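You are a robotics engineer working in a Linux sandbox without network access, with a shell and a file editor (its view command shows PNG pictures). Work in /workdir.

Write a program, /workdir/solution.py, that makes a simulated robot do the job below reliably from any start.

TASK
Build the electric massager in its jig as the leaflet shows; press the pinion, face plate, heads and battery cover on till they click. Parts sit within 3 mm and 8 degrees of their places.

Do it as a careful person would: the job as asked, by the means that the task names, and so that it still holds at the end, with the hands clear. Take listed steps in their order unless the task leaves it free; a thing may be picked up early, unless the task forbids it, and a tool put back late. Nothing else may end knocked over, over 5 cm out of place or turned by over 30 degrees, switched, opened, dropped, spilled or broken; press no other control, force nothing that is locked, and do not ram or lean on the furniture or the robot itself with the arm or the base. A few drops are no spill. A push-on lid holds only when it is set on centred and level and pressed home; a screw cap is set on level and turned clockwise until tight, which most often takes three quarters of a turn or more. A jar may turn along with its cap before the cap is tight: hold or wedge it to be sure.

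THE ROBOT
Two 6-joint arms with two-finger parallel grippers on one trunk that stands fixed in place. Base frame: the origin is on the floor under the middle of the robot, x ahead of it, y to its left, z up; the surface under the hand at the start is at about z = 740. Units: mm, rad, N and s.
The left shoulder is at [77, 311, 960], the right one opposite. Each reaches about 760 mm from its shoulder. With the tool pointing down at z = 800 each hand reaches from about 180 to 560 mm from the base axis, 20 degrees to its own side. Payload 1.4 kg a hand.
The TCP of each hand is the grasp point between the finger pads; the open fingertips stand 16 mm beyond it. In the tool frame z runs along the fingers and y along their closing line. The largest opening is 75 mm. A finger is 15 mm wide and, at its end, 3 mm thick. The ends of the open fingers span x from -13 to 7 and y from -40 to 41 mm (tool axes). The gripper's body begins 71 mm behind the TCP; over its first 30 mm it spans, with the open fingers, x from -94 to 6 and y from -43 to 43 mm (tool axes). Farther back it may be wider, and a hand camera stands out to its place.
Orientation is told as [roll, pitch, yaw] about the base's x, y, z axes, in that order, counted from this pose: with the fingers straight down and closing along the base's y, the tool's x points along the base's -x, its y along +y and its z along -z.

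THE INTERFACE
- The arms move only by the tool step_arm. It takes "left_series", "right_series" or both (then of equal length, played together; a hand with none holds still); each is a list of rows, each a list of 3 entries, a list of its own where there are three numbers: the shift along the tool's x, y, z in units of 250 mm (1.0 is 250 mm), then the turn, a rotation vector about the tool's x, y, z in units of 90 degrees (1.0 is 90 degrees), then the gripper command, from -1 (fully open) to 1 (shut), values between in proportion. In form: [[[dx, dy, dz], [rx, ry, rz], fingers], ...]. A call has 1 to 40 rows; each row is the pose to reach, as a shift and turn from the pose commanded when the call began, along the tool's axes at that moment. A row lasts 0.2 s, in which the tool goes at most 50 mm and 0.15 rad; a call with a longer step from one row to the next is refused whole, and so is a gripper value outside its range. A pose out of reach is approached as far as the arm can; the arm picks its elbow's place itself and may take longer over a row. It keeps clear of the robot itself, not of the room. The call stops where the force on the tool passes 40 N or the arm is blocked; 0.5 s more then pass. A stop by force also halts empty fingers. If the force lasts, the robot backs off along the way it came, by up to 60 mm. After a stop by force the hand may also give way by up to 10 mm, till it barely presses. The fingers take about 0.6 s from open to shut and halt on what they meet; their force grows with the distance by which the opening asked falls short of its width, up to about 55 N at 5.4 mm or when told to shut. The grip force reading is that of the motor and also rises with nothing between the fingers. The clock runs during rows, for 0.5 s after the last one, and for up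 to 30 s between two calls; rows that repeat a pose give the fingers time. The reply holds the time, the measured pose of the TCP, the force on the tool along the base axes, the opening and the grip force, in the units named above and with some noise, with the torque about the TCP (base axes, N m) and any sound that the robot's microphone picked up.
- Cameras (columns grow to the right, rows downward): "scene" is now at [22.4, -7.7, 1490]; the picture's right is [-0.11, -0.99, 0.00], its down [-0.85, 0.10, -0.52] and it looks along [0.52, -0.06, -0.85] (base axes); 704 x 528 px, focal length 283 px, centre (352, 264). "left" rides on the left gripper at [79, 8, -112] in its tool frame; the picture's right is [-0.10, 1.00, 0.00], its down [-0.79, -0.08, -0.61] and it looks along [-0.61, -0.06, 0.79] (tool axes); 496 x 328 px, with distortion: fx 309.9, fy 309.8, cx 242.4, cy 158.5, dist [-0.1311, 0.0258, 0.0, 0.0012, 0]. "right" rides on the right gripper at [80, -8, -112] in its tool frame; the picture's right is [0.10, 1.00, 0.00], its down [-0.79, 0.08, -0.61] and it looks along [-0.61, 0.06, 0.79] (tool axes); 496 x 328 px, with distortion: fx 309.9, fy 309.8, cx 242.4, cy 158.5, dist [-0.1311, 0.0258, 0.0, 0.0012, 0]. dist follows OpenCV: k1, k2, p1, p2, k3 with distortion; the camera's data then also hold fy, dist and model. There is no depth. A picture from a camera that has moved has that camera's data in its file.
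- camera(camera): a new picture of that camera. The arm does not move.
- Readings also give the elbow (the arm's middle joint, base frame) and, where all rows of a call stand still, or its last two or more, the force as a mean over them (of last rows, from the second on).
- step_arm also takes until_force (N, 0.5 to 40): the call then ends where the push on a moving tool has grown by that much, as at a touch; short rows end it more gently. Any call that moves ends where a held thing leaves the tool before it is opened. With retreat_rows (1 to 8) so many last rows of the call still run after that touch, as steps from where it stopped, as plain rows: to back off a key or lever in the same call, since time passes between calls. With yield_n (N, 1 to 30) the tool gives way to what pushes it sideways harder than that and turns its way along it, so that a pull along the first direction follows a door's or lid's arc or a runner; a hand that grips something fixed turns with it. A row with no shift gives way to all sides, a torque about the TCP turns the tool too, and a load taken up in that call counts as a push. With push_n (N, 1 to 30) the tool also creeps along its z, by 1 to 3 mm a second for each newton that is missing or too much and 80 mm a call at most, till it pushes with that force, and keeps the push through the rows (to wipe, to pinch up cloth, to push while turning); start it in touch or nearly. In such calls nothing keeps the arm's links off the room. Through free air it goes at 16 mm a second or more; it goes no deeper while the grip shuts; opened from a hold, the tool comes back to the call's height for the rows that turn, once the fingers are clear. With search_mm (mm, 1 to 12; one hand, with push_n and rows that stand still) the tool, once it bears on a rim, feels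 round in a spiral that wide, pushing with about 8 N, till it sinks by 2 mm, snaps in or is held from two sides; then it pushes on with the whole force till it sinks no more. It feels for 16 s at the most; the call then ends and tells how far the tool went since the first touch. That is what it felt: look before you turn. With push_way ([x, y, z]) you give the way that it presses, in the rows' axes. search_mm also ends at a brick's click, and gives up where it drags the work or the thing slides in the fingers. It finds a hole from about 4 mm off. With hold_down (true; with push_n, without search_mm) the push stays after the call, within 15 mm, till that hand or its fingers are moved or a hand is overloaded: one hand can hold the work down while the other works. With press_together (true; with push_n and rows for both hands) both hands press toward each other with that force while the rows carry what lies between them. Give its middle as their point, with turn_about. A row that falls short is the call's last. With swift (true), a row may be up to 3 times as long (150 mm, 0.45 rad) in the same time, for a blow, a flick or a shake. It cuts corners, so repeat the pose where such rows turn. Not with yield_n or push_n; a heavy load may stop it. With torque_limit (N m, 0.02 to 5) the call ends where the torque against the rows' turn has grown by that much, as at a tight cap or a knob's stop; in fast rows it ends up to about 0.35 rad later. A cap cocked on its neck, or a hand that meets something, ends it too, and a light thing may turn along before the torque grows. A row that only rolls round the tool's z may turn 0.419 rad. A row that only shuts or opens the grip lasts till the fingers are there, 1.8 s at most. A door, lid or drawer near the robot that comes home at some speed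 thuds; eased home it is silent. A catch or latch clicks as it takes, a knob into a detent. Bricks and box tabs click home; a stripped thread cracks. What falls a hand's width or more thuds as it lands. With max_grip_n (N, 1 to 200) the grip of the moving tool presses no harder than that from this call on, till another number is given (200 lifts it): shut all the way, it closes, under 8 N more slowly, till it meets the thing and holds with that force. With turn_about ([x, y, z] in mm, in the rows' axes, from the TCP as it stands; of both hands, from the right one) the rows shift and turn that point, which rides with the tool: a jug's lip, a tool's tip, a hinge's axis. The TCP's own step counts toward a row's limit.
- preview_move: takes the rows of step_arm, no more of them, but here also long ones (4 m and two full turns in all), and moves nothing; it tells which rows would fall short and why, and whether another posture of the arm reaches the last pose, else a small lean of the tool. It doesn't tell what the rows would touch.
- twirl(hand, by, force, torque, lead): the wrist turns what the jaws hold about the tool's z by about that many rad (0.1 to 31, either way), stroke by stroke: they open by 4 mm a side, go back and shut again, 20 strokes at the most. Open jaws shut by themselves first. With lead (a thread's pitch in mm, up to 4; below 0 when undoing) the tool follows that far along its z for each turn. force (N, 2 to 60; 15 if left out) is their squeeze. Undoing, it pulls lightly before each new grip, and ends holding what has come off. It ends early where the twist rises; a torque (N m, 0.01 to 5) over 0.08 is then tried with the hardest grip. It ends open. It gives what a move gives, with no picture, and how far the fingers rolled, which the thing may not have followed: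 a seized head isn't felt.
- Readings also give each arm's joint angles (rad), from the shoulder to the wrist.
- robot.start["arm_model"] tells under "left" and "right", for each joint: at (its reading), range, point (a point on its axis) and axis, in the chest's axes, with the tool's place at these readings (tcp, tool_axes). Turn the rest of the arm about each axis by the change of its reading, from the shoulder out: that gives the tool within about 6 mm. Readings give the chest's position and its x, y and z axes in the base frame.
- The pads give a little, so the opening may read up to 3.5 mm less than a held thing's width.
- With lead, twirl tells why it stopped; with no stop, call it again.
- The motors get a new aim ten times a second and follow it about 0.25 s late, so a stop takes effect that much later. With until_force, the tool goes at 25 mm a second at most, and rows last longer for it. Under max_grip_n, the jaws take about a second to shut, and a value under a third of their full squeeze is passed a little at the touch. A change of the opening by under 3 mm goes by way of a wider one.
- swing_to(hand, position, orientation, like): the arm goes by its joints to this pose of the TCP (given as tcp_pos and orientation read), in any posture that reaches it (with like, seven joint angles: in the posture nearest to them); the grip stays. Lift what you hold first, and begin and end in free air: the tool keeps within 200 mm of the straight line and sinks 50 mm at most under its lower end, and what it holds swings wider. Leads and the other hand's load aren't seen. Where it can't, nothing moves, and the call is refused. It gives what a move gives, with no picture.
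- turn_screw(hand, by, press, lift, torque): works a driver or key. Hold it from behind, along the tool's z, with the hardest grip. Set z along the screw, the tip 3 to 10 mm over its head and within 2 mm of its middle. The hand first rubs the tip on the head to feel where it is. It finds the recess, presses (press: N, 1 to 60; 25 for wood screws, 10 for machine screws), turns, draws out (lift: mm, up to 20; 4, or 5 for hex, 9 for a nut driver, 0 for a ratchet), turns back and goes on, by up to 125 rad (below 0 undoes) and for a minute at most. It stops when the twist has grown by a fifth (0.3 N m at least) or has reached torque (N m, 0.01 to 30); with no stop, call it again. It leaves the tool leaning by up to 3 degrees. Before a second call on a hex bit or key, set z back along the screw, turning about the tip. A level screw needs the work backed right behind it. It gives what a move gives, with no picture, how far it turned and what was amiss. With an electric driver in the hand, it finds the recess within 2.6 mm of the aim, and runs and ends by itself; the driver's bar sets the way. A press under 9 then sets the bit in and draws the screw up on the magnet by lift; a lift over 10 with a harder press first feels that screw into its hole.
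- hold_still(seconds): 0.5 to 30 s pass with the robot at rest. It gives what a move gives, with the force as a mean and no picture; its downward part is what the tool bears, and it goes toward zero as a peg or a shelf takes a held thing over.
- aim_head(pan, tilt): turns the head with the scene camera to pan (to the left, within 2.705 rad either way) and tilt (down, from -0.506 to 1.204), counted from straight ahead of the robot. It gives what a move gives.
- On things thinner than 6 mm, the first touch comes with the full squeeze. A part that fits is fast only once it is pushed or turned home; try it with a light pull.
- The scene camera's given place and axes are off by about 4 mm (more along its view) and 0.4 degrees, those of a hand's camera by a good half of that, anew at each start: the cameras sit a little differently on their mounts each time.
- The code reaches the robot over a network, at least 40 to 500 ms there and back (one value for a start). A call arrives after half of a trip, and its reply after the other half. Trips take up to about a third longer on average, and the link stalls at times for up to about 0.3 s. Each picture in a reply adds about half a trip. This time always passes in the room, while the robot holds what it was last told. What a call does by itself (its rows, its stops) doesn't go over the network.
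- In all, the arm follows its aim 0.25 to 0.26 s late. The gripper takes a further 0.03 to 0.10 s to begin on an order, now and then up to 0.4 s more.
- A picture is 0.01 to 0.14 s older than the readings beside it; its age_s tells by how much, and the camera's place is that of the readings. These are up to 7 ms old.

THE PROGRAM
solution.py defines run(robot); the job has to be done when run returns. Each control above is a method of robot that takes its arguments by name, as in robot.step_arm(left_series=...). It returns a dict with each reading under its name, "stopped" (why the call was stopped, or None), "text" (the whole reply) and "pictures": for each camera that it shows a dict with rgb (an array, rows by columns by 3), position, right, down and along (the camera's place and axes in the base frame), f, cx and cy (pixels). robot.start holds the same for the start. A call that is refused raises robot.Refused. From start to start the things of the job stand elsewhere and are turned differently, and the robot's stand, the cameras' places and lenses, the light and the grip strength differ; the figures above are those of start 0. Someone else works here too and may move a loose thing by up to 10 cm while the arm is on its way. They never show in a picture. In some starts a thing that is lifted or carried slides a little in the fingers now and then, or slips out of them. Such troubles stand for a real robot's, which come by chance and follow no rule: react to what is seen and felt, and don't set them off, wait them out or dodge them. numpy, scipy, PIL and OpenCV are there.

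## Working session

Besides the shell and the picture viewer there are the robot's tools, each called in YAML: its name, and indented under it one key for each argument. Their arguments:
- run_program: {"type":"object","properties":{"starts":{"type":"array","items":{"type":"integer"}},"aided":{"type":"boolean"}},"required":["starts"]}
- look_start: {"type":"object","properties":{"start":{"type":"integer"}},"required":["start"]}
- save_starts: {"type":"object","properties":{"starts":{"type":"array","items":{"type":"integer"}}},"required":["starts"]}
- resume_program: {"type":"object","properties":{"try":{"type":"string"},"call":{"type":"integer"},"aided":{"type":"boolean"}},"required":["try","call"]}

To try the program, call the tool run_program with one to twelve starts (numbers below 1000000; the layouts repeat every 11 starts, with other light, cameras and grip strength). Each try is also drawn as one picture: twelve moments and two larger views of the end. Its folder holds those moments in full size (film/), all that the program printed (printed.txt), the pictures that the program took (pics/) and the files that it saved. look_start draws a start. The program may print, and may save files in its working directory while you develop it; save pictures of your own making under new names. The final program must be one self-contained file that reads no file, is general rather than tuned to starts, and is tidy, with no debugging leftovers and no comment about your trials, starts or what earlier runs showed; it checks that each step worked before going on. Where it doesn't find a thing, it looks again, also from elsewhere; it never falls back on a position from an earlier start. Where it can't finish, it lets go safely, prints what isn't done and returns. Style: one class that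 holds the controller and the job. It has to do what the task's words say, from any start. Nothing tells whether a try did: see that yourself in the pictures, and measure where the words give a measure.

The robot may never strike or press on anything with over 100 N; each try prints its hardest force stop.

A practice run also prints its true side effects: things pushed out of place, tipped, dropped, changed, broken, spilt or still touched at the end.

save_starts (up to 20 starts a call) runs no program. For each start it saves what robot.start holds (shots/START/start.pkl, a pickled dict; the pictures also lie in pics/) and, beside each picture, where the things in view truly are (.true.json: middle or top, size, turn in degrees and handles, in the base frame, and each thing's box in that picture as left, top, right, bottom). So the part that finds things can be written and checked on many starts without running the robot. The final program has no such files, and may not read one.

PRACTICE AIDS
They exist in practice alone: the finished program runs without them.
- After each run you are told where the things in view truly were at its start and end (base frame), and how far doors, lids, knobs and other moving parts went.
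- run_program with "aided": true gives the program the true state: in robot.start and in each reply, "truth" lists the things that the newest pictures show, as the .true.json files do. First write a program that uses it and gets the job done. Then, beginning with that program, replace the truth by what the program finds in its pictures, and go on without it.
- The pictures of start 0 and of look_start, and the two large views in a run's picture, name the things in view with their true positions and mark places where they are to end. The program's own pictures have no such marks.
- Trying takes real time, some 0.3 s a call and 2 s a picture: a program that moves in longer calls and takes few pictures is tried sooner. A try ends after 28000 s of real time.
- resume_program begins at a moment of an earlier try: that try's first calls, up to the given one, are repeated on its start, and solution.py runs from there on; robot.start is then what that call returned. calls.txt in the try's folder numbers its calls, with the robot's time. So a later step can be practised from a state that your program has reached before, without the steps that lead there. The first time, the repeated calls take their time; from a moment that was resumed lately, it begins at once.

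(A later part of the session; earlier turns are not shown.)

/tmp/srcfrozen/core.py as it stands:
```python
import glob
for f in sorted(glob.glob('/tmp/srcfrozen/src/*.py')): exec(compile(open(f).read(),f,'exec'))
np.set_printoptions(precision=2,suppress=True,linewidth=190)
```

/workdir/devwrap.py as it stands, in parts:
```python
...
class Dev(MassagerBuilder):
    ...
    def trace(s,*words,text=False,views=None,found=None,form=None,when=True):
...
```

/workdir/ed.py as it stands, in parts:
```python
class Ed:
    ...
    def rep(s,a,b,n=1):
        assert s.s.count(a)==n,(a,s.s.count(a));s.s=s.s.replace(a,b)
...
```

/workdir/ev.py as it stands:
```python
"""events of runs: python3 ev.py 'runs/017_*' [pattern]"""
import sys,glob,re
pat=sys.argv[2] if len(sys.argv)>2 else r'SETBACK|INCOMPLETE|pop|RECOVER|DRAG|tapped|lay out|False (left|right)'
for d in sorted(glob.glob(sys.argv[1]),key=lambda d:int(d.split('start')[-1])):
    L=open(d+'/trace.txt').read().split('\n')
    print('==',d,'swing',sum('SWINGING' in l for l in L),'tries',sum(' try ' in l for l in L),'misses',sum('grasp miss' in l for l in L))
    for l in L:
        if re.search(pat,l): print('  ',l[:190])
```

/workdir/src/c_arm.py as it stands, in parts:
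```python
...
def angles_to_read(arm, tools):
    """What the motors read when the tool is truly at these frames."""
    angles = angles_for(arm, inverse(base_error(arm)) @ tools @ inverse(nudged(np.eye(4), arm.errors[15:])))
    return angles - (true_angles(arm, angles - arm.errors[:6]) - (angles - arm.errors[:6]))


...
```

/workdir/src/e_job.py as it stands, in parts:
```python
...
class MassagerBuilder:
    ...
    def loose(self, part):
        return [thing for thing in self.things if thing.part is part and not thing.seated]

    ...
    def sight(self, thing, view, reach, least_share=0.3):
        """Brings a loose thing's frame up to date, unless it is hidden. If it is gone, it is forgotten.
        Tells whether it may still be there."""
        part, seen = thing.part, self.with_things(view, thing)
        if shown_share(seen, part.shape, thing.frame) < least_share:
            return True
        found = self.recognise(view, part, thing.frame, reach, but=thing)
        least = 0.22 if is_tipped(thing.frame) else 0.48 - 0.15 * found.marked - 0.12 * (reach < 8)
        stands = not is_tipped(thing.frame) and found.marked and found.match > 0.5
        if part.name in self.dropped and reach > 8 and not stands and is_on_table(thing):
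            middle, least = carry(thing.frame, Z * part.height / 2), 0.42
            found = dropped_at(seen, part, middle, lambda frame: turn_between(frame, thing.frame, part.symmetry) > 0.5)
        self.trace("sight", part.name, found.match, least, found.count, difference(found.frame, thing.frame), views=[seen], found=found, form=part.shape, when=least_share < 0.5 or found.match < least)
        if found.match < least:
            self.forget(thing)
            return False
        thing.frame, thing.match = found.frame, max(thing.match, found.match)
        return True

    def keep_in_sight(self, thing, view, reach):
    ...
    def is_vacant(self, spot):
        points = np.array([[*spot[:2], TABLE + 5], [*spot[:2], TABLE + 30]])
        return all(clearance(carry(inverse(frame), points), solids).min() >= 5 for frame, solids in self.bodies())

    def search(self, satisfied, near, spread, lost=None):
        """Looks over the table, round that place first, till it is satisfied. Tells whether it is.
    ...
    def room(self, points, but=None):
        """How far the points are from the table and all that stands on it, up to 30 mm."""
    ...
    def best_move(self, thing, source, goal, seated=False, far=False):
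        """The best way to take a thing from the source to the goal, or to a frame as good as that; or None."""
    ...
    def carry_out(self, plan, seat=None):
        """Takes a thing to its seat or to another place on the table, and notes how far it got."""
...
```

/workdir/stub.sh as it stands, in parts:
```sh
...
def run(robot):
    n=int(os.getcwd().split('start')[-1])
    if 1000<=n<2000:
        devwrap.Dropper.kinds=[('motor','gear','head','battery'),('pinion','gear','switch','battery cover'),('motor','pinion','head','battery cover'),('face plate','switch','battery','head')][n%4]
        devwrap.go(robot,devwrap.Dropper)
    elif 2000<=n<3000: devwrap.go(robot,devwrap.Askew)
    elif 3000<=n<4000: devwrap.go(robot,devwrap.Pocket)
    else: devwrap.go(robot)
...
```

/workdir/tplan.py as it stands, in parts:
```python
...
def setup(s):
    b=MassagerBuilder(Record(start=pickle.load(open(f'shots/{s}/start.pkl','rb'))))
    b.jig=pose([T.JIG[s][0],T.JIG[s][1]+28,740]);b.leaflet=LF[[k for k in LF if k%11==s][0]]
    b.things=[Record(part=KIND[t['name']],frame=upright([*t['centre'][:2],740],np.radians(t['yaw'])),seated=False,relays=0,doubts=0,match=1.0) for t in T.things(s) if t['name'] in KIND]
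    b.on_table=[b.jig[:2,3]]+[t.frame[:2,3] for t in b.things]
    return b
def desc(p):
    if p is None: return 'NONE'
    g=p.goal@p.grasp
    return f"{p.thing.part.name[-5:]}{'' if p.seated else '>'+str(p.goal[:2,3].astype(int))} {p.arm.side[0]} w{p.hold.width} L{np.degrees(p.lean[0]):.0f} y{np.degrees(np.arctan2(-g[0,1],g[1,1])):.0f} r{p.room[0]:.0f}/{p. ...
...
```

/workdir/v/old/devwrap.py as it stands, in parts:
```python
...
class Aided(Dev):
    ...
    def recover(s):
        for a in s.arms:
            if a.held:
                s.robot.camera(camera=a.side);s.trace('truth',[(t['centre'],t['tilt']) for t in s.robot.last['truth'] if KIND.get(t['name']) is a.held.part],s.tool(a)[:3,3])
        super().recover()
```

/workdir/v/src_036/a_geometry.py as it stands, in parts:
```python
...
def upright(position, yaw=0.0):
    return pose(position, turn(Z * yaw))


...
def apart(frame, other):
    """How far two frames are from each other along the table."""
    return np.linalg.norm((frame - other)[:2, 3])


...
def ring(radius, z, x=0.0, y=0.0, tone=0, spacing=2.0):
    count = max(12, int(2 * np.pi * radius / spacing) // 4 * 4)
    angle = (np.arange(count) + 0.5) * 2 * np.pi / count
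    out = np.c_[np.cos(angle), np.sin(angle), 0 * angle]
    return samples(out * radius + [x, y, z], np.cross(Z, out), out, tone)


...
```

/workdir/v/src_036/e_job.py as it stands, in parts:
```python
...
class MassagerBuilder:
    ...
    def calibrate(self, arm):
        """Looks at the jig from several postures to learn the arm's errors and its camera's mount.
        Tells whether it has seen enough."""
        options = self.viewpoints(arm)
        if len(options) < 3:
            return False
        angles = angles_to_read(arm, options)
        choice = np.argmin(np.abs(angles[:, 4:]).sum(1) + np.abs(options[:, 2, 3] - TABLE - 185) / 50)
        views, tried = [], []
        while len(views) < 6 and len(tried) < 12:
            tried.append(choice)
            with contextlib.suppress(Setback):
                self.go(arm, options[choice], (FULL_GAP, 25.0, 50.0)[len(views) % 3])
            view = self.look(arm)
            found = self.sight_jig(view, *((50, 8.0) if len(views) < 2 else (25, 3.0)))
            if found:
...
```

```bash
cd /workdir && python3 - <<'E'
from ed import Ed
with Ed('e_job.py') as e:
    e.rep('''                break
        else:
            return False
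        angles = angles_to_read(arm, options)''','''                break
        if len(options) < 3:
            return False
        angles = angles_to_read(arm, options)''')
E
sed -n 60,175p devwrap.py; (OMP_NUM_THREADS=1 timeout 500 sh -c 'for s in 4 5 10 13; do python3 tplan2.py $s $((s+1)); done' > v/tp_a.txt 2>&1 &) ; OMP_NUM_THREADS=1 timeout 500 sh -c 'for s in 14 15 28 41 42 49; do python3 tplan2.py $s $((s+1)); done' > v/tp_b.txt 2>&1; sleep 5; cat v/tp_a.txt v/tp_b.txt | cut -c1-200
```

```text
            os.makedirs(s.out+'/ov',exist_ok=True)
            for k,v in enumerate(views): cv2.imwrite(f'{s.out}/ov/{s.robot.n:03d}_{k}.jpg',overlay(v,[(form,found.frame)]+([(JIG,s.jig)] if form is not JIG else [])))
def go(robot,cls=Dev):
    t0=time.time();c0=time.process_time();r=Recorder(robot)
    try: cls(r).build()
    except Exception: print(traceback.format_exc()[-900:])
    print('calls',r.n,'real %.0f cpu %.0f'%(time.time()-t0,time.process_time()-c0))
class SyncTest(Dev):
    def build(s):
        for arm in s.arms:
            s.park(arm);s.trace('parked',((arm.aim-arm.angles)*1000).tolist())
            for k in range(2):
                # a false belief about the aim, as after a stop
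                arm.aim=arm.aim+np.array([0.01,-0.015,0.02,0.01,0,0.02]);arm.aim_known=False;arm.parked=False
                s.travel(arm,pose(arm.base+[330,0,-100],leaning(0.2,0.4)));s.trace('there',((arm.aim-arm.angles)*1000).tolist())
                s.park(arm);s.trace('parked',((arm.aim-arm.angles)*1000).tolist())
        print(open('trace.txt').read())
class Dropper(Dev):
    """drops each of the kinds once from the top of its climb"""
    done=()
    kinds=()
    def insert(s,plan,seat):
        arm,part=plan.arm,plan.thing.part
        if part.name not in s.done and part.name in s.kinds:
            s.done+=(part.name,)
            up=s.climb(arm,s.tool(arm));s.follow(arm,up)
            s.trace('DROP',part.name,s.tool(arm)[:3,3])
            arm.asked_gap=plan.hold.width+10
            held,arm.held=arm.held,None
            s.follow(arm,[pose([0,15,0])@up[-1]@pose(0*Z,turn(Y*0.25))],12.0)
            held.frame=s.tool(arm)@held.in_tool;s.forget(held);s.dropped.add(part.name)
            raise Setback('dropped on purpose')
        super().insert(plan,seat)
class Scatter(Dev):
    """drops every part somewhere, then records views of them (aided: with the truth)"""
    def dump(s,view,tag):
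        s.views.append(dict(n=s.robot.n,tag=tag,rgb=view.rgb.astype('uint8'),frame=view.frame,focal=view.focal,centre=view.centre,lens=view.lens,tool=view.tool,gap=view.gap,side=view.arm.side,
              other=(s.tool(s.other(view.arm)),s.other(view.arm).gap),jig=s.jig,leaflet=s.leaflet,things=[],truth=s.robot.last.get('truth')))
    def build(s):
        s.views=[];rng=np.random.default_rng(int(os.getcwd().split('start')[-1]));s.prepare();drops=[]
        for thing in list(s.things):
            try:
                s.measured={};s.tried=[]
                spots,free=s.free_spots(thing)
                far=np.min([np.linalg.norm((spots-d[1])[:,:2],axis=1) for d in drops]+[np.full(len(spots),100)],0)
                cost=np.abs(np.min([np.linalg.norm((spots-a.base)[:,:2],axis=1) for a in s.arms],0)-420)/3-np.minimum(free,60)-far+np.linalg.norm(spots-thing.frame[:3,3],axis=1)/8
                plan=s.best_move(thing,thing.frame,upright(spots[np.argmin(cost)],yaw_of(thing.frame)))
                if not plan: continue
                s.pick(plan);arm=plan.arm;goal=raised(plan.goal@plan.grasp,115)
                tilts=[nudged(goal,np.r_[0,0,0,rng.normal(0,0.45,2),0]) for _ in range(12)]
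                goal=next((t for t in tilts if ease_of(arm,t)>0.2),goal)
                s.travel(arm,goal);arm.held=None;s.set_gap(arm,plan.hold.width+12)
                drops.append((thing.part.name,plan.goal[:3,3],np.degrees(tilt_of(goal@thing.in_tool))));s.trace('DROP',*drops[-1]);s.forget(thing)
            except Setback as e: s.trace('SETBACK',e);s.recover()
        seen={}
        def stock(view,*a):
            s.dump(view,'far')
            for t in s.robot.last.get('truth') or []: seen[t['name'],round(t['centre'][0]/6),round(t['centre'][1]/6)]=t
        s.take_stock=stock;s.search(lambda:len(s.views)>=14,s.jig[:3,3]-[100,0,0],300)
        for t in seen.values():
            if t['name'] not in KIND: continue
            place=np.array([*t['centre'][:2],TABLE+8]);arm=s.nearest_arm(pose(place));heading=np.arctan2(*(place-arm.base)[1::-1])
            for lean,h,sw in ((0.7,45,rng.uniform(-0.6,0.6)),(0.4,45,rng.uniform(-0.9,0.9))):
                tool=pose(place+Z*(h+10),leaning(heading+sw,lean))
                if ease_of(arm,tool)>0 and s.hand_room(arm,tool,40,None)>8:
                    with contextlib.suppress(Setback): s.go(arm,tool,{COVER.name:68,BATTERY.name:54}.get(KIND[t['name']].name,40));s.dump(s.look(arm),t['name'])
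        for arm in s.arms: s.park(arm)
        pickle.dump(s.views,open('views.pkl','wb'));pickle.dump(drops,open('drops.pkl','wb'))
class GripTest(Dev):
    """grips the pinion at many depths"""
    cur=None
    def set_gap(s,arm,gap):
        if gap==0 and s.cur is not None:
            tool=s.tool(arm);f=s.cur.frame;ahead=unit(tool[:3,2]*[1,1,0]);d=carry(tool,FINGER_APEX)-f[:3,3]
            super().set_gap(arm,gap)
            s.trace('GRIP',np.degrees(np.pi-tilt_of(tool)),d@ahead,d@np.cross(Z,ahead),d[2],f[2,3]-TABLE,arm.gap)
        else: super().set_gap(arm,gap)
    def build(s):
        rng=np.random.default_rng(int(os.getcwd().split('start')[-1]));s.prepare()
        for k in range(22):
            try:
                if not s.search(lambda:s.loose(PINION),s.last_seen,90,PINION): break
                s.tried=[];s.cur=thing=s.loose(PINION)[0]
                PINION.grips=[grip(12,rng.uniform(3.3,7.8),aheads=(rng.uniform(0.5,6.5),),leeway=2.2)]
                plan=s.best_plan(PINION,s.jig@PINION.seats[0])
                if not plan: continue
                if is_tipped(thing.frame): s.cur=None;s.carry_out(plan);continue
                s.pick(plan);arm=plan.arm;s.lift(arm);s.trace('LIFTED',arm.gap)
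                s.descend(arm,raised(thing.refuge,1));s.sink(arm,3)
                thing.frame=settled(thing.part,s.tool(arm)@thing.in_tool);s.let_go(arm,thing.width+PICK_PLAY)
            except Setback as e: s.trace('SETBACK',e);s.recover()
        for arm in s.arms: s.park(arm)
class Askew(Dev):
    """leaves each clickless part off its seat once"""
    done=()
    def lower(s,arm,goal,off_seat,most_force):
        part=arm.held.part
        if part.press_at or part.name in s.done: return super().lower(arm,goal,off_seat,most_force)
        s.done+=(part.name,);rng=np.random.default_rng(s.robot.n);a=rng.uniform(0,6.3)
        if part is SWITCH or part is BATTERY:
            super().lower(arm,pose(2.3*np.array([np.cos(a),np.sin(a),0]))@goal,off_seat,most_force);s.trace('ASKEW',part.name);return None
        r=super().lower(arm,goal,off_seat,most_force)
        if r is None: arm.held.reseats=-4
        else: s.done=s.done[:-1]
        return r
    def inspect(s,arm,thing):
        super().inspect(arm,thing);thing.reseats=max(thing.reseats,0)
class Pocket(Dev):
    """switch and battery only, again and again, first lowered off their seats"""
    mode=None
    def lower(s,arm,goal,off_seat,most_force):
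        mode,s.mode=s.mode,None
        if mode is None: return super().lower(arm,goal,off_seat,most_force)
        goal=pose(np.cross(goal[:3,1],Z)*s.rng.choice([-2.2,2.2]))@goal;s.trace('ASKEW',arm.held.part.name,mode)
        if mode=='jiggle': return super().lower(arm,goal,off_seat,most_force)
        s.jiggle=lambda arm:None;super().lower(arm,goal,off_seat,most_force);del s.jiggle
== 4 (590, 136) views [110, 32] moves 26 t 42 pinion NONE at [149.  11.] reach 696 clear head>[490 400] l w26 L47 y-20 r5/6 s0 m2.8; pinion NONE at [149.  11.] reach 696 clear gear>[450 100] l w12 L35
== 5 (590, -314) views [0, 128] moves 21 t 19 
== 10 (590, -164) views [29, 114] moves 23 t 31 head NONE at [88. 76.] reach 653 clear ttery>[450  40] l w18 L25 y1 r15/15 s0 m1.9; head NONE at [88. 76.] reach 653 clear ttery>[450  40] l w18 L25 y1 
== 13 (590, 136) views [109, 32] moves 22 t 28 head NONE at [144. -34.] reach 703 clear ttery>[490 440] l w18 L25 y-48 r15/15 s0 m1.8; head NONE at [144. -34.] reach 703 clear cover>[430  80] r w54 L4
== 14 (590, 36) views [90, 69] moves 26 t 73 head NONE at [158.  77.] reach 713 clear witch>[410 -20] l w16 L25 y-8 r9/10 s0 m2.1; head NONE at [158.  77.] reach 713 clear ttery>[410  80] l w18 L25 y1
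== 15 (590, 86) views [100, 45] moves 17 t 11 
== 28 (590, -164) views [29, 115] moves 23 t 29 head NONE at [123. 146.] reach 711 clear ttery>[410   0] l w42 L44 y26 r13/14 s0 m1.7; head NONE at [123. 146.] reach 711 clear witch>[470 120] l w16 L3
== 41 (590, 136) views [110, 32] moves 16 t 11 
== 42 (590, 36) views [90, 69] moves 19 t 16 
== 49 (540, 136) views [137, 49] moves 17 t 24 
```

```bash
cd /workdir && cat >> devwrap.py <<'E'
class Far(Dev):
    """first puts some parts where only the far grips get them"""
    def lay_out(s):
        n=int(os.getcwd().split('start')[-1]);rng=np.random.default_rng(n)
        kinds=[(MOTOR,GEAR,HEAD,SWITCH),(PINION,GEAR,BATTERY,PLATE),(GEAR,HEAD,COVER,PINION)][n%3]
        for part in kinds:
            things=[t for t in s.loose(part) if not t.relays]
            if not things: continue
            thing=things[0];s.tried=[]
            try:
                plan=None
                for k in range(400):
                    p=np.array([rng.uniform(560,790),s.jig[1,3]+rng.uniform(-400,450),TABLE])
                    reach=min(np.linalg.norm((p-a.base)[:2]) for a in s.arms)
                    if not 620<reach<725 or s.room(ring(part.radius,30)[:,:3]+p,thing)<12 or s.room(ring(part.radius,27)[:,:3]+p-Z*20,thing)<9.9 or not s.is_vacant(p): continue
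                    s.measured={};goal=upright(p,rng.uniform(0,6.3));near=upright([420,np.sign(p[1])*150,TABLE],0)
                    real,s.things=s.things,[t for t in s.things if t is thing or apart(t.frame,near)>200]
                    ok=s.best_move(thing,goal,near);s.things=real;s.measured={}
                    if ok: continue
                    plan=s.best_move(thing,thing.frame,goal,far=True)
                    if plan: break
                if not plan: s.trace('NO FAR SPOT',part.name);continue
                s.trace('FAR',part.name,p[:2],p[:2]-s.jig[:2,3],reach)
                s.carry_out(plan)
            except Setback as e: s.trace('SETBACK',e);s.recover()
        s.things=[];s.tried=[];s.trace('RESTART')
        s.search(lambda: all(len(s.loose(part)) >= len(part.seats) for part in LEAFLET_ORDER), s.jig[:3, 3], 400)
        s.trace('found',len(s.things));super().lay_out()
E
cat stub.sh; sed -i 's/    elif 3000<=n<4000: devwrap.go(robot,devwrap.Pocket)/&\n    elif 4000<=n<5000: devwrap.go(robot,devwrap.Far)/' stub.sh; ./stub.sh; tail -4 solution.py
cat > t32.py <<'E'
from tplan import *
import devwrap
os.makedirs('/tmp/x_start4001',exist_ok=True)
for n in (4000,4001,4002,4003):
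    b=setup(n%11);b.__class__=Far;os.makedirs(f'/tmp/x_start{n}',exist_ok=True);os.chdir(f'/tmp/x_start{n}')
    b.trace=lambda *a,**k:print(*map(fmt,a)) if k.get('when',True) else None
    def sd(p): print(desc(p));p.thing.frame=p.goal;p.thing.relays+=1
    b.carry_out=sd;b.search=lambda *a:None;t0=time.time();b.lay_out();print(time.time()-t0);os.chdir('/workdir')
E
python3 t32.py
```

```text
#!/bin/bash
# dev stub; starts 1000..1999 drop parts on purpose, 2000..2999 leave parts askew
cat > /workdir/solution.py <<'EOT'
import sys,os
sys.path.insert(0,'/workdir')
import devwrap
def run(robot):
    n=int(os.getcwd().split('start')[-1])
    if 1000<=n<2000:
        devwrap.Dropper.kinds=[('motor','gear','head','battery'),('pinion','gear','switch','battery cover'),('motor','pinion','head','battery cover'),('face plate','switch','battery','head')][n%4]
        devwrap.go(robot,devwrap.Dropper)
    elif 2000<=n<3000: devwrap.go(robot,devwrap.Askew)
    elif 3000<=n<4000: devwrap.go(robot,devwrap.Pocket)
    else: devwrap.go(robot)
EOT
    elif 2000<=n<3000: devwrap.go(robot,devwrap.Askew)
    elif 3000<=n<4000: devwrap.go(robot,devwrap.Pocket)
    elif 4000<=n<5000: devwrap.go(robot,devwrap.Far)
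    else: devwrap.go(robot)
FAR pinion [758.4 249.8] [218.4 335.8] 700.0
inion>[758 249] l w12 L54 y-20 r2/1 s0 m-0.2
FAR gear [765.6 351.5] [225.6 437.5] 707.3
gear>[765 351] l w12 L54 y-0 r4/6 s0 m0.9
FAR battery [765.7 297.5] [225.7 383.5] 705.5
ttery>[765 297] l w18 L51 y6 r9/9 s0 m1.1
FAR face plate [747.8 -469.7] [207.8 -383.7] 708.2
plate>[ 747 -469] r w16 L54 y-16 r3/3 s0 m0.5
RESTART
found 0
3.1770875453948975
FAR gear [751.0 418.5] [211.0 354.5] 701.0
gear>[750 418] l w12 L52 y10 r9/10 s0 m1.1
FAR head [669.6 -18.9] [129.6 -82.9] 671.3
head>[669 -18] r w26 L48 y50 r6/3 s0 m1.2
FAR battery cover [699.8 494.0] [159.8 430.0] 668.6
cover>[699 494] l w54 L51 y-22 r9/10 s0 m1.0
FAR pinion [763.0 -333.5] [223.0 -397.5] 703.9
inion>[ 763 -333] r w12 L54 y-0 r2/3 s0 m0.5
RESTART
found 0
6.052081346511841
FAR motor [749.8 480.6] [259.8 366.6] 713.0
motor>[749 480] l w24 L56 y10 r3/6 s0 m0.7
FAR gear [766.9 385.3] [276.9 271.3] 712.1
gear>[766 385] l w12 L57 y10 r2/3 s0 m0.1
FAR head [753.8 -258.3] [263.8 -372.3] 695.1
head>[ 753 -258] r w26 L52 y-15 r2/3 s0 m0.2
FAR switch [699.1 364.3] [209.1 250.3] 642.4
witch>[699 364] l w16 L39 y30 r9/10 s0 m2.3
RESTART
found 0
3.3805480003356934
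FAR pinion [753.3 411.9] [263.3 297.9] 702.3
inion>[753 411] l w12 L51 y5 r4/4 s0 m0.7
FAR gear [712.9 561.2] [222.9 447.2] 703.2
gear>[712 561] l w12 L54 y20 r6/6 s0 m1.0
FAR battery [740.9 -249.1] [250.9 -363.1] 682.8
ttery>[ 740 -249] r w18 L55 y41 r2/3 s0 m-1.1
FAR face plate [751.9 -140.8] [261.9 -254.8] 710.0
plate>[ 751 -140] r w16 L54 y11 r2/3 s0 m0.2
RESTART
found 0
1.746934175491333
```

```bash
cd /workdir && sed -i 's/p=np.array(\[rng.uniform(560,790),s.jig/p=np.array([rng.uniform(560,min(790,s.jig[0,3]+245)),s.jig/' devwrap.py && rm -rf v/src_037 && cp -r src v/src_037
```

```text
(no output)
```

run_program:
  starts: [4000,4001,4002,4003,4004,4005,4006,4007]

```text
start 4000: the program ran to its end; ended at 1055 s after 468 calls; force stops 0; side effects: none; picture: runs/037_start4000/film.png
truly, at the start (base frame, mm): small motor middle [381.0, 58.0, 760.0], turned -34.0 degrees; nylon gear middle [598.0, 112.0, 753.0], turned 113.0 degrees; nylon gear middle [474.0, 88.0, 753.0], turned -77.0 degrees; nylon gear middle [476.0, 305.0, 753.0], turned 115.0 degrees; nylon gear middle [410.0, 116.0, 753.0], turned -48.0 degrees; battery pack middle [406.0, -38.0, 749.0], turned 118.0 degrees; switch module middle [503.0, 1.0, 749.0], turned -116.0 degrees; brass pinion middle [595.0, -2.0, 746.0], turned -50.0 degrees; face plate middle [422.0, -191.0, 749.0], turned 88.0 degrees; massage head middle [563.0, -239.0, 752.0], turned -51.0 degrees; massage head middle [527.0, -532.0, 752.0], turned -117.0 degrees; massage head middle [589.0, -339.0, 752.0], turned 64.0 degrees; massage head middle [523.0, -375.0, 752.0], turned -10.0 degrees; battery cover middle [371.0, -494.0, 751.0], turned -96.0 degrees
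truly, at the end (base frame, mm): small motor middle [540.0, -85.0, 776.0], turned -54.0 degrees; nylon gear middle [489.0, -280.0, 753.0], turned 3.0 degrees; nylon gear middle [390.0, 17.0, 753.0], turned 81.0 degrees; nylon gear middle [490.0, 199.0, 753.0], turned 85.0 degrees; nylon gear middle [410.0, 97.0, 753.0], turned -80.0 degrees; battery pack middle [717.0, -482.0, 749.0], turned 84.0 degrees; switch module middle [510.0, 97.0, 749.0], turned 104.0 degrees; brass pinion middle [775.0, 357.0, 746.0], turned -12.0 degrees; face plate middle [757.0, -348.0, 749.0], turned 81.0 degrees; massage head middle [468.0, -459.0, 752.0], turned -21.0 degrees; massage head middle [527.0, -532.0, 752.0], turned -117.0 degrees; massage head middle [589.0, -339.0, 752.0], turned 64.0 degrees; massage head middle [523.0, -375.0, 752.0], turned -10.0 degrees; battery cover middle [371.0, -494.0, 751.0], turned -96.0 degrees
Not done: a pinion isn't fitted; a gear isn't fitted; a gear isn't fitted; a gear isn't fitted; a gear isn't fitted; a face plate isn't fitted; a head isn't fitted; a head isn't fitted; a head isn't fitted; a head isn't fitted; a switch isn't fitted; a battery isn't fitted; a battery cover isn't fitted.
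calls 468 real 1204 cpu 116

start 4001: the program ran to its end; ended at 1181 s after 526 calls; force stops 0; side effects: none; picture: runs/037_start4001/film.png
truly, at the start (base frame, mm): small motor middle [339.0, 141.0, 760.0], turned 173.0 degrees; nylon gear middle [367.0, 283.0, 753.0], turned 111.0 degrees; nylon gear middle [459.0, 206.0, 753.0], turned -37.0 degrees; nylon gear middle [454.0, 116.0, 753.0], turned -1.0 degrees; nylon gear middle [652.0, 97.0, 753.0], turned 83.0 degrees; battery pack middle [621.0, 326.0, 749.0], turned -87.0 degrees; switch module middle [540.0, 232.0, 749.0], turned 44.0 degrees; brass pinion middle [453.0, -60.0, 746.0], turned 170.0 degrees; face plate middle [601.0, -199.0, 749.0], turned -102.0 degrees; massage head middle [672.0, -72.0, 752.0], turned 72.0 degrees; massage head middle [408.0, -307.0, 752.0], turned -95.0 degrees; massage head middle [632.0, -3.0, 752.0], turned -174.0 degrees; massage head middle [393.0, 136.0, 752.0], turned -121.0 degrees; battery cover middle [384.0, -140.0, 751.0], turned -135.0 degrees; massager housing middle [540.0, 36.0, 775.0], turned -90.0 degrees
truly, at the end (base frame, mm): nylon gear middle [523.0, 83.0, 800.0], turned 111.0 degrees; nylon gear middle [559.0, 47.0, 800.0], turned 4.0 degrees; nylon gear middle [559.0, 83.0, 800.0], turned 49.0 degrees; nylon gear middle [705.0, 504.0, 753.0], turned 164.0 degrees; battery pack middle [451.0, -157.0, 749.0], turned -145.0 degrees; switch module middle [377.0, 19.0, 749.0], turned 44.0 degrees; brass pinion middle [540.0, 65.0, 793.0], turned -73.0 degrees; face plate middle [494.0, 244.0, 749.0], turned 79.0 degrees; massage head middle [692.0, 8.0, 752.0], turned 82.0 degrees; massage head middle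 [408.0, -307.0, 752.0], turned -95.0 degrees; massage head middle [414.0, -80.0, 752.0], turned -134.0 degrees; massage head middle [495.0, 361.0, 752.0], turned -14.0 degrees; battery cover middle [729.0, 351.0, 751.0], turned -60.0 degrees
Not done: a gear isn't fitted; a face plate isn't fitted; a head isn't fitted; a head isn't fitted; a head isn't fitted; a head isn't fitted; a switch isn't fitted; a battery isn't fitted; a battery cover isn't fitted.
calls 526 real 1312 cpu 152

start 4002: the program ran to its end; ended at 1178 s after 514 calls; force stops 0; side effects: none; picture: runs/037_start4002/film.png
truly, at the start (base frame, mm): small motor middle [483.0, 294.0, 760.0], turned 92.0 degrees; nylon gear middle [557.0, 368.0, 753.0], turned 163.0 degrees; nylon gear middle [295.0, 185.0, 753.0], turned -8.0 degrees; nylon gear middle [434.0, 351.0, 753.0], turned 157.0 degrees; nylon gear middle [352.0, 270.0, 753.0], turned 120.0 degrees; battery pack middle [287.0, 116.0, 749.0], turned -1.0 degrees; switch module middle [302.0, 428.0, 749.0], turned -28.0 degrees; brass pinion middle [408.0, 198.0, 746.0], turned -176.0 degrees; face plate middle [551.0, -83.0, 749.0], turned 174.0 degrees; massage head middle [360.0, 124.0, 752.0], turned 118.0 degrees; massage head middle [324.0, 42.0, 752.0], turned -30.0 degrees; massage head middle [572.0, 148.0, 752.0], turned 173.0 degrees; massage head middle [562.0, -183.0, 752.0], turned 162.0 degrees; battery cover middle [569.0, -296.0, 751.0], turned -75.0 degrees; massager housing middle [490.0, 86.0, 775.0], turned -90.0 degrees
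truly, at the end (base frame, mm): battery pack middle [489.0, 50.0, 787.0], turned 90.0 degrees; switch module middle [489.0, 27.0, 787.0], turned -90.0 degrees; face plate middle [490.0, 116.0, 806.0], turned 180.0 degrees; massage head middle [508.0, 98.0, 818.0], turned 99.0 degrees; massage head middle [472.0, 134.0, 819.0], turned 40.0 degrees; massage head middle [508.0, 133.0, 818.0], turned 173.0 degrees; massage head middle [472.0, 98.0, 818.0], turned -167.0 degrees; battery cover middle [490.0, 39.0, 789.0], turned 89.0 degrees; massager housing middle [490.0, 87.0, 775.0], turned -90.0 degrees
The massager is built.
calls 514 real 1614 cpu 97

start 4003: the program ran to its end; ended at 1111 s after 520 calls; force stops 0; side effects: none; picture: runs/037_start4003/film.png
truly, at the start (base frame, mm): small motor middle [303.0, 247.0, 760.0], turned 115.0 degrees; nylon gear middle [584.0, 251.0, 753.0], turned -109.0 degrees; nylon gear middle [334.0, 313.0, 753.0], turned -177.0 degrees; nylon gear middle [523.0, 301.0, 753.0], turned -131.0 degrees; battery pack middle [583.0, 141.0, 749.0], turned 178.0 degrees; switch module middle [404.0, 394.0, 749.0], turned -150.0 degrees; brass pinion middle [579.0, 350.0, 746.0], turned -142.0 degrees; face plate middle [497.0, -78.0, 749.0], turned -175.0 degrees; massage head middle [375.0, 188.0, 752.0], turned -137.0 degrees; massage head middle [396.0, -48.0, 752.0], turned -164.0 degrees; massage head middle [428.0, 205.0, 752.0], turned 114.0 degrees; massage head middle [404.0, -241.0, 752.0], turned -167.0 degrees; battery cover middle [474.0, -220.0, 751.0], turned 13.0 degrees; massager housing middle [490.0, 86.0, 775.0], turned -90.0 degrees
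truly, at the end (base frame, mm): nylon gear middle [742.0, 546.0, 753.0], turned -48.0 degrees; nylon gear middle [472.0, 133.0, 800.0], turned 13.0 degrees; nylon gear middle [508.0, 97.0, 800.0], turned -177.0 degrees; nylon gear middle [508.0, 133.0, 800.0], turned -140.0 degrees; battery pack middle [526.0, 437.0, 749.0], turned -102.0 degrees; switch module middle [350.0, 18.0, 749.0], turned -150.0 degrees; brass pinion middle [489.0, 115.0, 793.0], turned -122.0 degrees; face plate middle [485.0, -100.0, 749.0], turned 96.0 degrees; massage head middle [490.0, 359.0, 752.0], turned -126.0 degrees; massage head middle [396.0, -48.0, 752.0], turned -164.0 degrees; massage head middle [527.0, 279.0, 752.0], turned 132.0 degrees; massage head middle [404.0, -241.0, 752.0], turned -167.0 degrees; battery cover middle [474.0, -220.0, 751.0], turned 13.0 degrees; massager housing middle [490.0, 86.0, 775.0], turned -90.0 degrees
Not done: a gear isn't fitted; a face plate isn't fitted; a head isn't fitted; a head isn't fitted; a head isn't fitted; a head isn't fitted; a switch isn't fitted; a battery isn't fitted; a battery cover isn't fitted.
calls 520 real 1273 cpu 144

start 4004: the program ran to its end; ended at 1219 s after 497 calls; force stops 0; side effects: none; picture: runs/037_start4004/film.png
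truly, at the start (base frame, mm): small motor middle [628.0, 167.0, 760.0], turned -177.0 degrees; nylon gear middle [495.0, 313.0, 753.0], turned 103.0 degrees; nylon gear middle [556.0, 179.0, 753.0], turned 162.0 degrees; nylon gear middle [383.0, 51.0, 753.0], turned 90.0 degrees; nylon gear middle [503.0, 389.0, 753.0], turned -75.0 degrees; battery pack middle [462.0, 242.0, 749.0], turned 163.0 degrees; switch module middle [430.0, 409.0, 749.0], turned 44.0 degrees; brass pinion middle [632.0, 309.0, 746.0], turned -24.0 degrees; face plate middle [581.0, -172.0, 749.0], turned -36.0 degrees; massage head middle [546.0, -290.0, 752.0], turned 109.0 degrees; massage head middle [330.0, -326.0, 752.0], turned 51.0 degrees; massage head middle [354.0, -263.0, 752.0], turned 100.0 degrees; massage head middle [602.0, -304.0, 752.0], turned -68.0 degrees; battery cover middle [413.0, -169.0, 751.0], turned -2.0 degrees
truly, at the end (base frame, mm): small motor middle [539.0, 14.0, 776.0], turned 134.0 degrees; nylon gear middle [515.0, 418.0, 753.0], turned -136.0 degrees; nylon gear middle [373.0, -58.0, 753.0], turned 134.0 degrees; nylon gear middle [494.0, 318.0, 753.0], turned 119.0 degrees; nylon gear middle [490.0, 219.0, 753.0], turned 55.0 degrees; battery pack middle [372.0, 1.0, 749.0], turned 163.0 degrees; switch module middle [394.0, 121.0, 749.0], turned 163.0 degrees; brass pinion middle [760.0, 452.0, 746.0], turned -55.0 degrees; face plate middle [581.0, -172.0, 749.0], turned -36.0 degrees; massage head middle [546.0, -290.0, 752.0], turned 109.0 degrees; massage head middle [330.0, -326.0, 752.0], turned 51.0 degrees; massage head middle [354.0, -263.0, 752.0], turned 100.0 degrees; massage head middle [761.0, -284.0, 752.0], turned -68.0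 degrees; battery cover middle [453.0, -155.0, 751.0], turned 67.0 degrees
Not done: a pinion isn't fitted; a gear isn't fitted; a gear isn't fitted; a gear isn't fitted; a gear isn't fitted; a face plate isn't fitted; a head isn't fitted; a head isn't fitted; a head isn't fitted; a head isn't fitted; a switch isn't fitted; a battery isn't fitted; a battery cover isn't fitted.
calls 497 real 1342 cpu 128

start 4005: the program ran to its end; ended at 1767 s after 736 calls; force stops 1, the hardest at 40 N; side effects: none; picture: runs/037_start4005/film.png
truly, at the start (base frame, mm): small motor middle [406.0, -184.0, 760.0], turned 175.0 degrees; nylon gear middle [456.0, -37.0, 753.0], turned -66.0 degrees; nylon gear middle [701.0, 357.0, 753.0], turned -75.0 degrees; nylon gear middle [560.0, -174.0, 753.0], turned -28.0 degrees; nylon gear middle [554.0, 330.0, 753.0], turned -123.0 degrees; battery pack middle [619.0, 259.0, 749.0], turned 28.0 degrees; switch module middle [455.0, 57.0, 749.0], turned 99.0 degrees; brass pinion middle [648.0, -20.0, 746.0], turned -29.0 degrees; face plate middle [687.0, -244.0, 749.0], turned 80.0 degrees; massage head middle [435.0, -111.0, 752.0], turned -164.0 degrees; massage head middle [398.0, 38.0, 752.0], turned 78.0 degrees; massage head middle [499.0, -127.0, 752.0], turned -148.0 degrees; massage head middle [469.0, -239.0, 752.0], turned -167.0 degrees; battery cover middle [503.0, -360.0, 751.0], turned -51.0 degrees; massager housing middle [540.0, -14.0, 775.0], turned -90.0 degrees
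truly, at the end (base frame, mm): battery pack middle [408.0, -42.0, 749.0], turned -111.0 degrees; switch module middle [504.0, -338.0, 749.0], turned -19.0 degrees; face plate middle [541.0, 15.0, 806.0], turned 89.0 degrees; massage head middle [762.0, -188.0, 752.0], turned -144.0 degrees; massage head middle [559.0, -3.0, 818.0], turned 68.0 degrees; massage head middle [559.0, 33.0, 819.0], turned -169.0 degrees; massage head middle [523.0, 33.0, 818.0], turned 153.0 degrees; battery cover middle [489.0, -203.0, 751.0], turned -74.0 degrees
Not done: a head isn't fitted; a switch isn't fitted; a battery isn't fitted; a battery cover isn't fitted.
calls 736 real 1892 cpu 142

start 4006: the program ran to its end; ended at 1307 s after 523 calls; force stops 0; side effects: none; picture: runs/037_start4006/film.png
truly, at the start (base frame, mm): small motor middle [524.0, 222.0, 760.0], turned -76.0 degrees; nylon gear middle [736.0, 376.0, 753.0], turned 104.0 degrees; nylon gear middle [587.0, 309.0, 753.0], turned 170.0 degrees; nylon gear middle [385.0, 62.0, 753.0], turned -16.0 degrees; nylon gear middle [441.0, 270.0, 753.0], turned -8.0 degrees; battery pack middle [509.0, -53.0, 749.0], turned -65.0 degrees; brass pinion middle [699.0, 185.0, 746.0], turned -21.0 degrees; face plate middle [650.0, -95.0, 749.0], turned 134.0 degrees; massage head middle [382.0, -15.0, 752.0], turned -8.0 degrees; massage head middle [546.0, -152.0, 752.0], turned 136.0 degrees; massage head middle [479.0, -120.0, 752.0], turned 33.0 degrees; massage head middle [464.0, 4.0, 752.0], turned 166.0 degrees; battery cover middle [496.0, -286.0, 751.0], turned 23.0 degrees; massager housing middle [590.0, 86.0, 775.0], turned -90.0 degrees
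truly, at the end (base frame, mm): battery pack middle [590.0, 47.0, 787.0], turned -90.0 degrees; switch module middle [591.0, 24.0, 787.0], turned 91.0 degrees; face plate middle [590.0, 113.0, 806.0], turned -180.0 degrees; massage head middle [608.0, 95.0, 818.0], turned 3.0 degrees; massage head middle [572.0, 95.0, 818.0], turned 147.0 degrees; massage head middle [572.0, 131.0, 819.0], turned 64.0 degrees; massage head middle [608.0, 131.0, 818.0], turned 137.0 degrees; battery cover middle [590.0, 36.0, 789.0], turned 90.0 degrees
The massager is built.
calls 523 real 1509 cpu 78

start 4007: the program ran to its end; ended at 1447 s after 585 calls; force stops 0; side effects: none; picture: runs/037_start4007/film.png
truly, at the start (base frame, mm): small motor middle [393.0, 194.0, 760.0], turned -154.0 degrees; nylon gear middle [637.0, 159.0, 753.0], turned -103.0 degrees; nylon gear middle [626.0, 246.0, 753.0], turned 131.0 degrees; nylon gear middle [476.0, 73.0, 753.0], turned 165.0 degrees; nylon gear middle [469.0, 14.0, 753.0], turned 57.0 degrees; battery pack middle [449.0, 195.0, 749.0], turned 27.0 degrees; switch module middle [703.0, 248.0, 749.0], turned -164.0 degrees; brass pinion middle [654.0, 412.0, 746.0], turned 161.0 degrees; face plate middle [770.0, -198.0, 749.0], turned 93.0 degrees; massage head middle [475.0, -51.0, 752.0], turned 20.0 degrees; massage head middle [395.0, -31.0, 752.0], turned 123.0 degrees; massage head middle [553.0, -319.0, 752.0], turned -111.0 degrees; massage head middle [499.0, -107.0, 752.0], turned 72.0 degrees; battery cover middle [473.0, -313.0, 751.0], turned -63.0 degrees; massager housing middle [590.0, -14.0, 775.0], turned -90.0 degrees
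truly, at the end (base frame, mm): battery pack middle [590.0, -53.0, 787.0], turned 90.0 degrees; switch module middle [590.0, -76.0, 787.0], turned 90.0 degrees; face plate middle [590.0, 13.0, 806.0], turned 90.0 degrees; massage head middle [608.0, 31.0, 818.0], turned 0.0 degrees; massage head middle [608.0, -5.0, 818.0], turned -116.0 degrees; massage head middle [572.0, 31.0, 818.0], turned 159.0 degrees; massage head middle [572.0, -5.0, 818.0], turned 43.0 degrees; battery cover middle [590.0, -64.0, 789.0], turned -90.0 degrees
The massager is built.
calls 585 real 1716 cpu 109
```

```bash
cd /workdir && for n in 4000 4001 4003 4004; do python3 ev.py runs/037_start$n 'FAR|SETBACK|INCOMPLETE|RESTART|found|PLAN .*\[(5[1-9]|60)\.[0-9] |new (pinion|gear) \[7' | cut -c1-190 | head -28; done
```

```text
== runs/037_start4000 swing 0 tries 1 misses 43
    47 t118 found 14 1 
    47 t118 FAR pinion [778.3 362.5] [238.3 444.8] 721.0 
    47 t118 PLAN pinion False left 12 [53.6 53.6] False [3.5 3.0] 0.56 [591.7 3.4] [778.3 362.5] [0.00 0.00] 
    66 t157 FAR gear [776.8 313.6] [236.7 395.9] 716.9 
    66 t157 PLAN gear False left 12 [54.3 54.3] False [5.8 6.3] 1.0 [471.6 94.2] [776.8 313.6] [0.00 0.00] 
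    82 t189 FAR battery [708.8 -477.1] [168.8 -394.8] 672.6 
    98 t227 FAR face plate [751.2 -347.4] [211.2 -265.1] 692.9 
    98 t227 PLAN face plate False right 16 [52.2 52.2] False [4.1 4.6] 1.0 [419.2 -190.5] [751.2 -347.4] [0.00 0.00] 
   115 t262 RESTART 
   128 t296 new gear [777.0 309.3] 0.71 False [] 
   128 t296 new pinion [774.5 358.4] 0.64 False [] 
   130 t300 found 14 
   149 t341 PLAN pinion False left 12 [51.3 51.3] False [5.6 6.1] 2.7 [774.5 358.4] [390.0 20.0] [0.00 0.00] 
   152 t353 SETBACK the pinion isn't where it was 
   157 t362 new gear [779.0 308.6] 0.73 False [] 
   157 t362 new pinion [776.7 357.7] 0.66 False [] 
   157 t362 PLAN pinion False left 12 [53.6 53.6] False [2.5 3.0] 2.7 [776.7 357.7] [390.0 20.0] [0.00 0.00] 
   159 t368 SETBACK the pinion is out of reach for this grasp 
   162 t373 PLAN gear False left 12 [54.3 54.3] False [8.0 6.3] 2.7 [784.1 316.6] [390.0 20.0] [0.00 0.00] 
   166 t381 SETBACK the gear is out of reach for this grasp 
   169 t386 PLAN gear False left 12 [56.5 56.5] False [4.7 3.0] 2.6 [787.6 312.5] [390.0 20.0] [0.00 0.00] 
== runs/037_start4001 swing 11 tries 5 misses 42
    50 t118 found 14 1 
    50 t118 FAR gear [708.3 510.4] [170.8 447.0] 681.6 
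    50 t118 PLAN gear False left 12 [56.5 56.5] False [2.4 2.9] -0.09 [647.8 91.2] [708.3 510.4] [0.00 0.00] 
    65 t150 FAR head [687.3 7.3] [149.7 -56.1] 692.2 
    65 t150 PLAN head False right 26 [52.2 52.2] False [3.2 2.2] 0.29 [666.5 -78.5] [687.3 7.3] [0.00 0.00] 
    81 t186 FAR battery cover [731.3 352.5] [193.7 289.0] 673.3 
    81 t186 PLAN battery cover False left 54 [53.6 53.6] False [6.0 6.3] 0.64 [379.5 -143.2] [731.3 352.5] [0.00 0.00] 
    95 t223 FAR pinion [761.2 -307.9] [223.6 -371.3] 701.2 
    95 t223 PLAN pinion False right 12 [51.3 51.3] False [6.0 6.5] 1.1 [449.1 -61.9] [761.2 -307.9] [0.00 0.00] 
   112 t262 RESTART 
   116 t272 new pinion [761.4 -310.2] 0.61 False [] 
   127 t302 found 14 
   143 t337 PLAN pinion False right 12 [51.3 51.3] False [6.0 6.5] 2.7 [761.4 -310.2] [370.0 0.00] [0.00 0.00] 
   146 t349 SETBACK the pinion is out of reach for this grasp 
   149 t354 PLAN pinion False right 12 [53.6 53.6] False [3.3 3.4] 2.7 [767.0 -307.6] [370.0 0.00] [0.00 0.00] 
   241 t532 SETBACK the gear is out of reach for this grasp 
   244 t537 PLAN gear False left 12 [56.5 56.5] False [2.2 2.9] 2.6 [711.7 511.2] [490.0 360.0] [0.00 0.00] 
   246 t541 SETBACK the gear is out of reach for this grasp 
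   252 t552 SETBACK the battery cover isn't where it was 
   257 t564 SETBACK the battery isn't where it was 
   262 t575 SETBACK the battery isn't where it was 
   364 t800 SETBACK the head is out of reach for this grasp 
   367 t805 PLAN head False right 26 [52.2 52.2] False [2.0 3.4] 2.6 [688.8 7.7] [430.0 220.0] [0.00 0.00] 
   371 t816 SETBACK the head is out of reach for this grasp 
== runs/037_start4003 swing 6 tries 6 misses 44
    47 t109 found 14 1 
    47 t109 FAR pinion [718.1 387.9] [225.0 272.2] 664.0 
    47 t109 PLAN pinion False left 12 [51.3 51.3] False [5.5 3.3] 0.82 [581.0 354.5] [718.1 387.9] [0.00 0.00] 
    62 t144 FAR gear [733.4 546.1] [240.3 430.5] 717.0 
    62 t144 PLAN gear False left 12 [56.5 56.5] False [2.3 2.4] -0.36 [586.0 255.7] [733.4 546.1] [0.00 0.00] 
    78 t174 NO FAR SPOT battery 
    78 t174 NO FAR SPOT face plate 
    78 t174 RESTART 
    80 t182 new pinion [713.9 388.6] 0.68 False [] 
    88 t203 new gear [745.7 556.0] 0.79 False [] 
    88 t203 found 14 
   114 t262 INCOMPLETE stopped in row 22 (left hand): the held thing left the tool; the commanded pose is now the measured one 0.00  | heard: thud / stopped in row 22 (left hand): the held t
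   114 t262 SETBACK the pinion slipped out 
   196 t416 SETBACK the switch isn't where it was 
== runs/037_start4004 swing 3 tries 1 misses 43
    52 t139 found 14 1 
    52 t139 FAR gear [771.2 395.6] [233.7 381.5] 717.7 
    52 t139 PLAN gear False left 12 [54.3 54.3] False [5.5 6.0] 0.87 [553.6 180.0] [771.2 395.6] [0.00 0.00] 
    66 t172 FAR head [759.5 -282.9] [222.0 -297.0] 699.8 
    66 t172 PLAN head False right 26 [52.2 52.2] False [2.3 1.5] -0.11 [595.8 -303.6] [759.5 -282.9] [0.00 0.00] 
    80 t211 FAR battery cover [766.2 329.8] [228.7 315.7] 706.9 
    80 t211 PLAN battery cover False left 56 [51.3 51.3] False [8.7 9.2] 0.92 [408.3 -169.8] [766.2 329.8] [0.00 0.00] 
    88 t236 SETBACK the battery cover isn't gripped well 
    91 t242 FAR pinion [760.6 454.4] [223.1 440.3] 717.5 
    91 t242 PLAN pinion False left 12 [53.6 53.6] False [2.1 2.7] 0.27 [628.8 314.6] [760.6 454.4] [0.00 0.00] 
   112 t286 RESTART 
   132 t342 new gear [768.0 395.3] 0.78 False [] 
   160 t432 new pinion [756.9 451.9] 0.71 False [] 
   160 t432 found 14 
   178 t470 PLAN pinion False left 12 [51.3 51.3] False [5.4 5.9] 2.8 [756.9 451.9] [370.0 -40.0] [0.00 0.00] 
   183 t478 SETBACK the pinion is out of reach for this grasp 
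   186 t484 PLAN pinion False left 12 [53.6 53.6] False [5.3 2.7] 2.7 [762.2 458.5] [370.0 -40.0] [0.00 0.00] 
   188 t489 SETBACK the pinion is out of reach for this grasp 
   191 t494 PLAN gear False left 12 [56.5 56.5] False [3.0 2.6] 2.6 [779.8 401.0] [370.0 -60.0] [0.00 0.00] 
```

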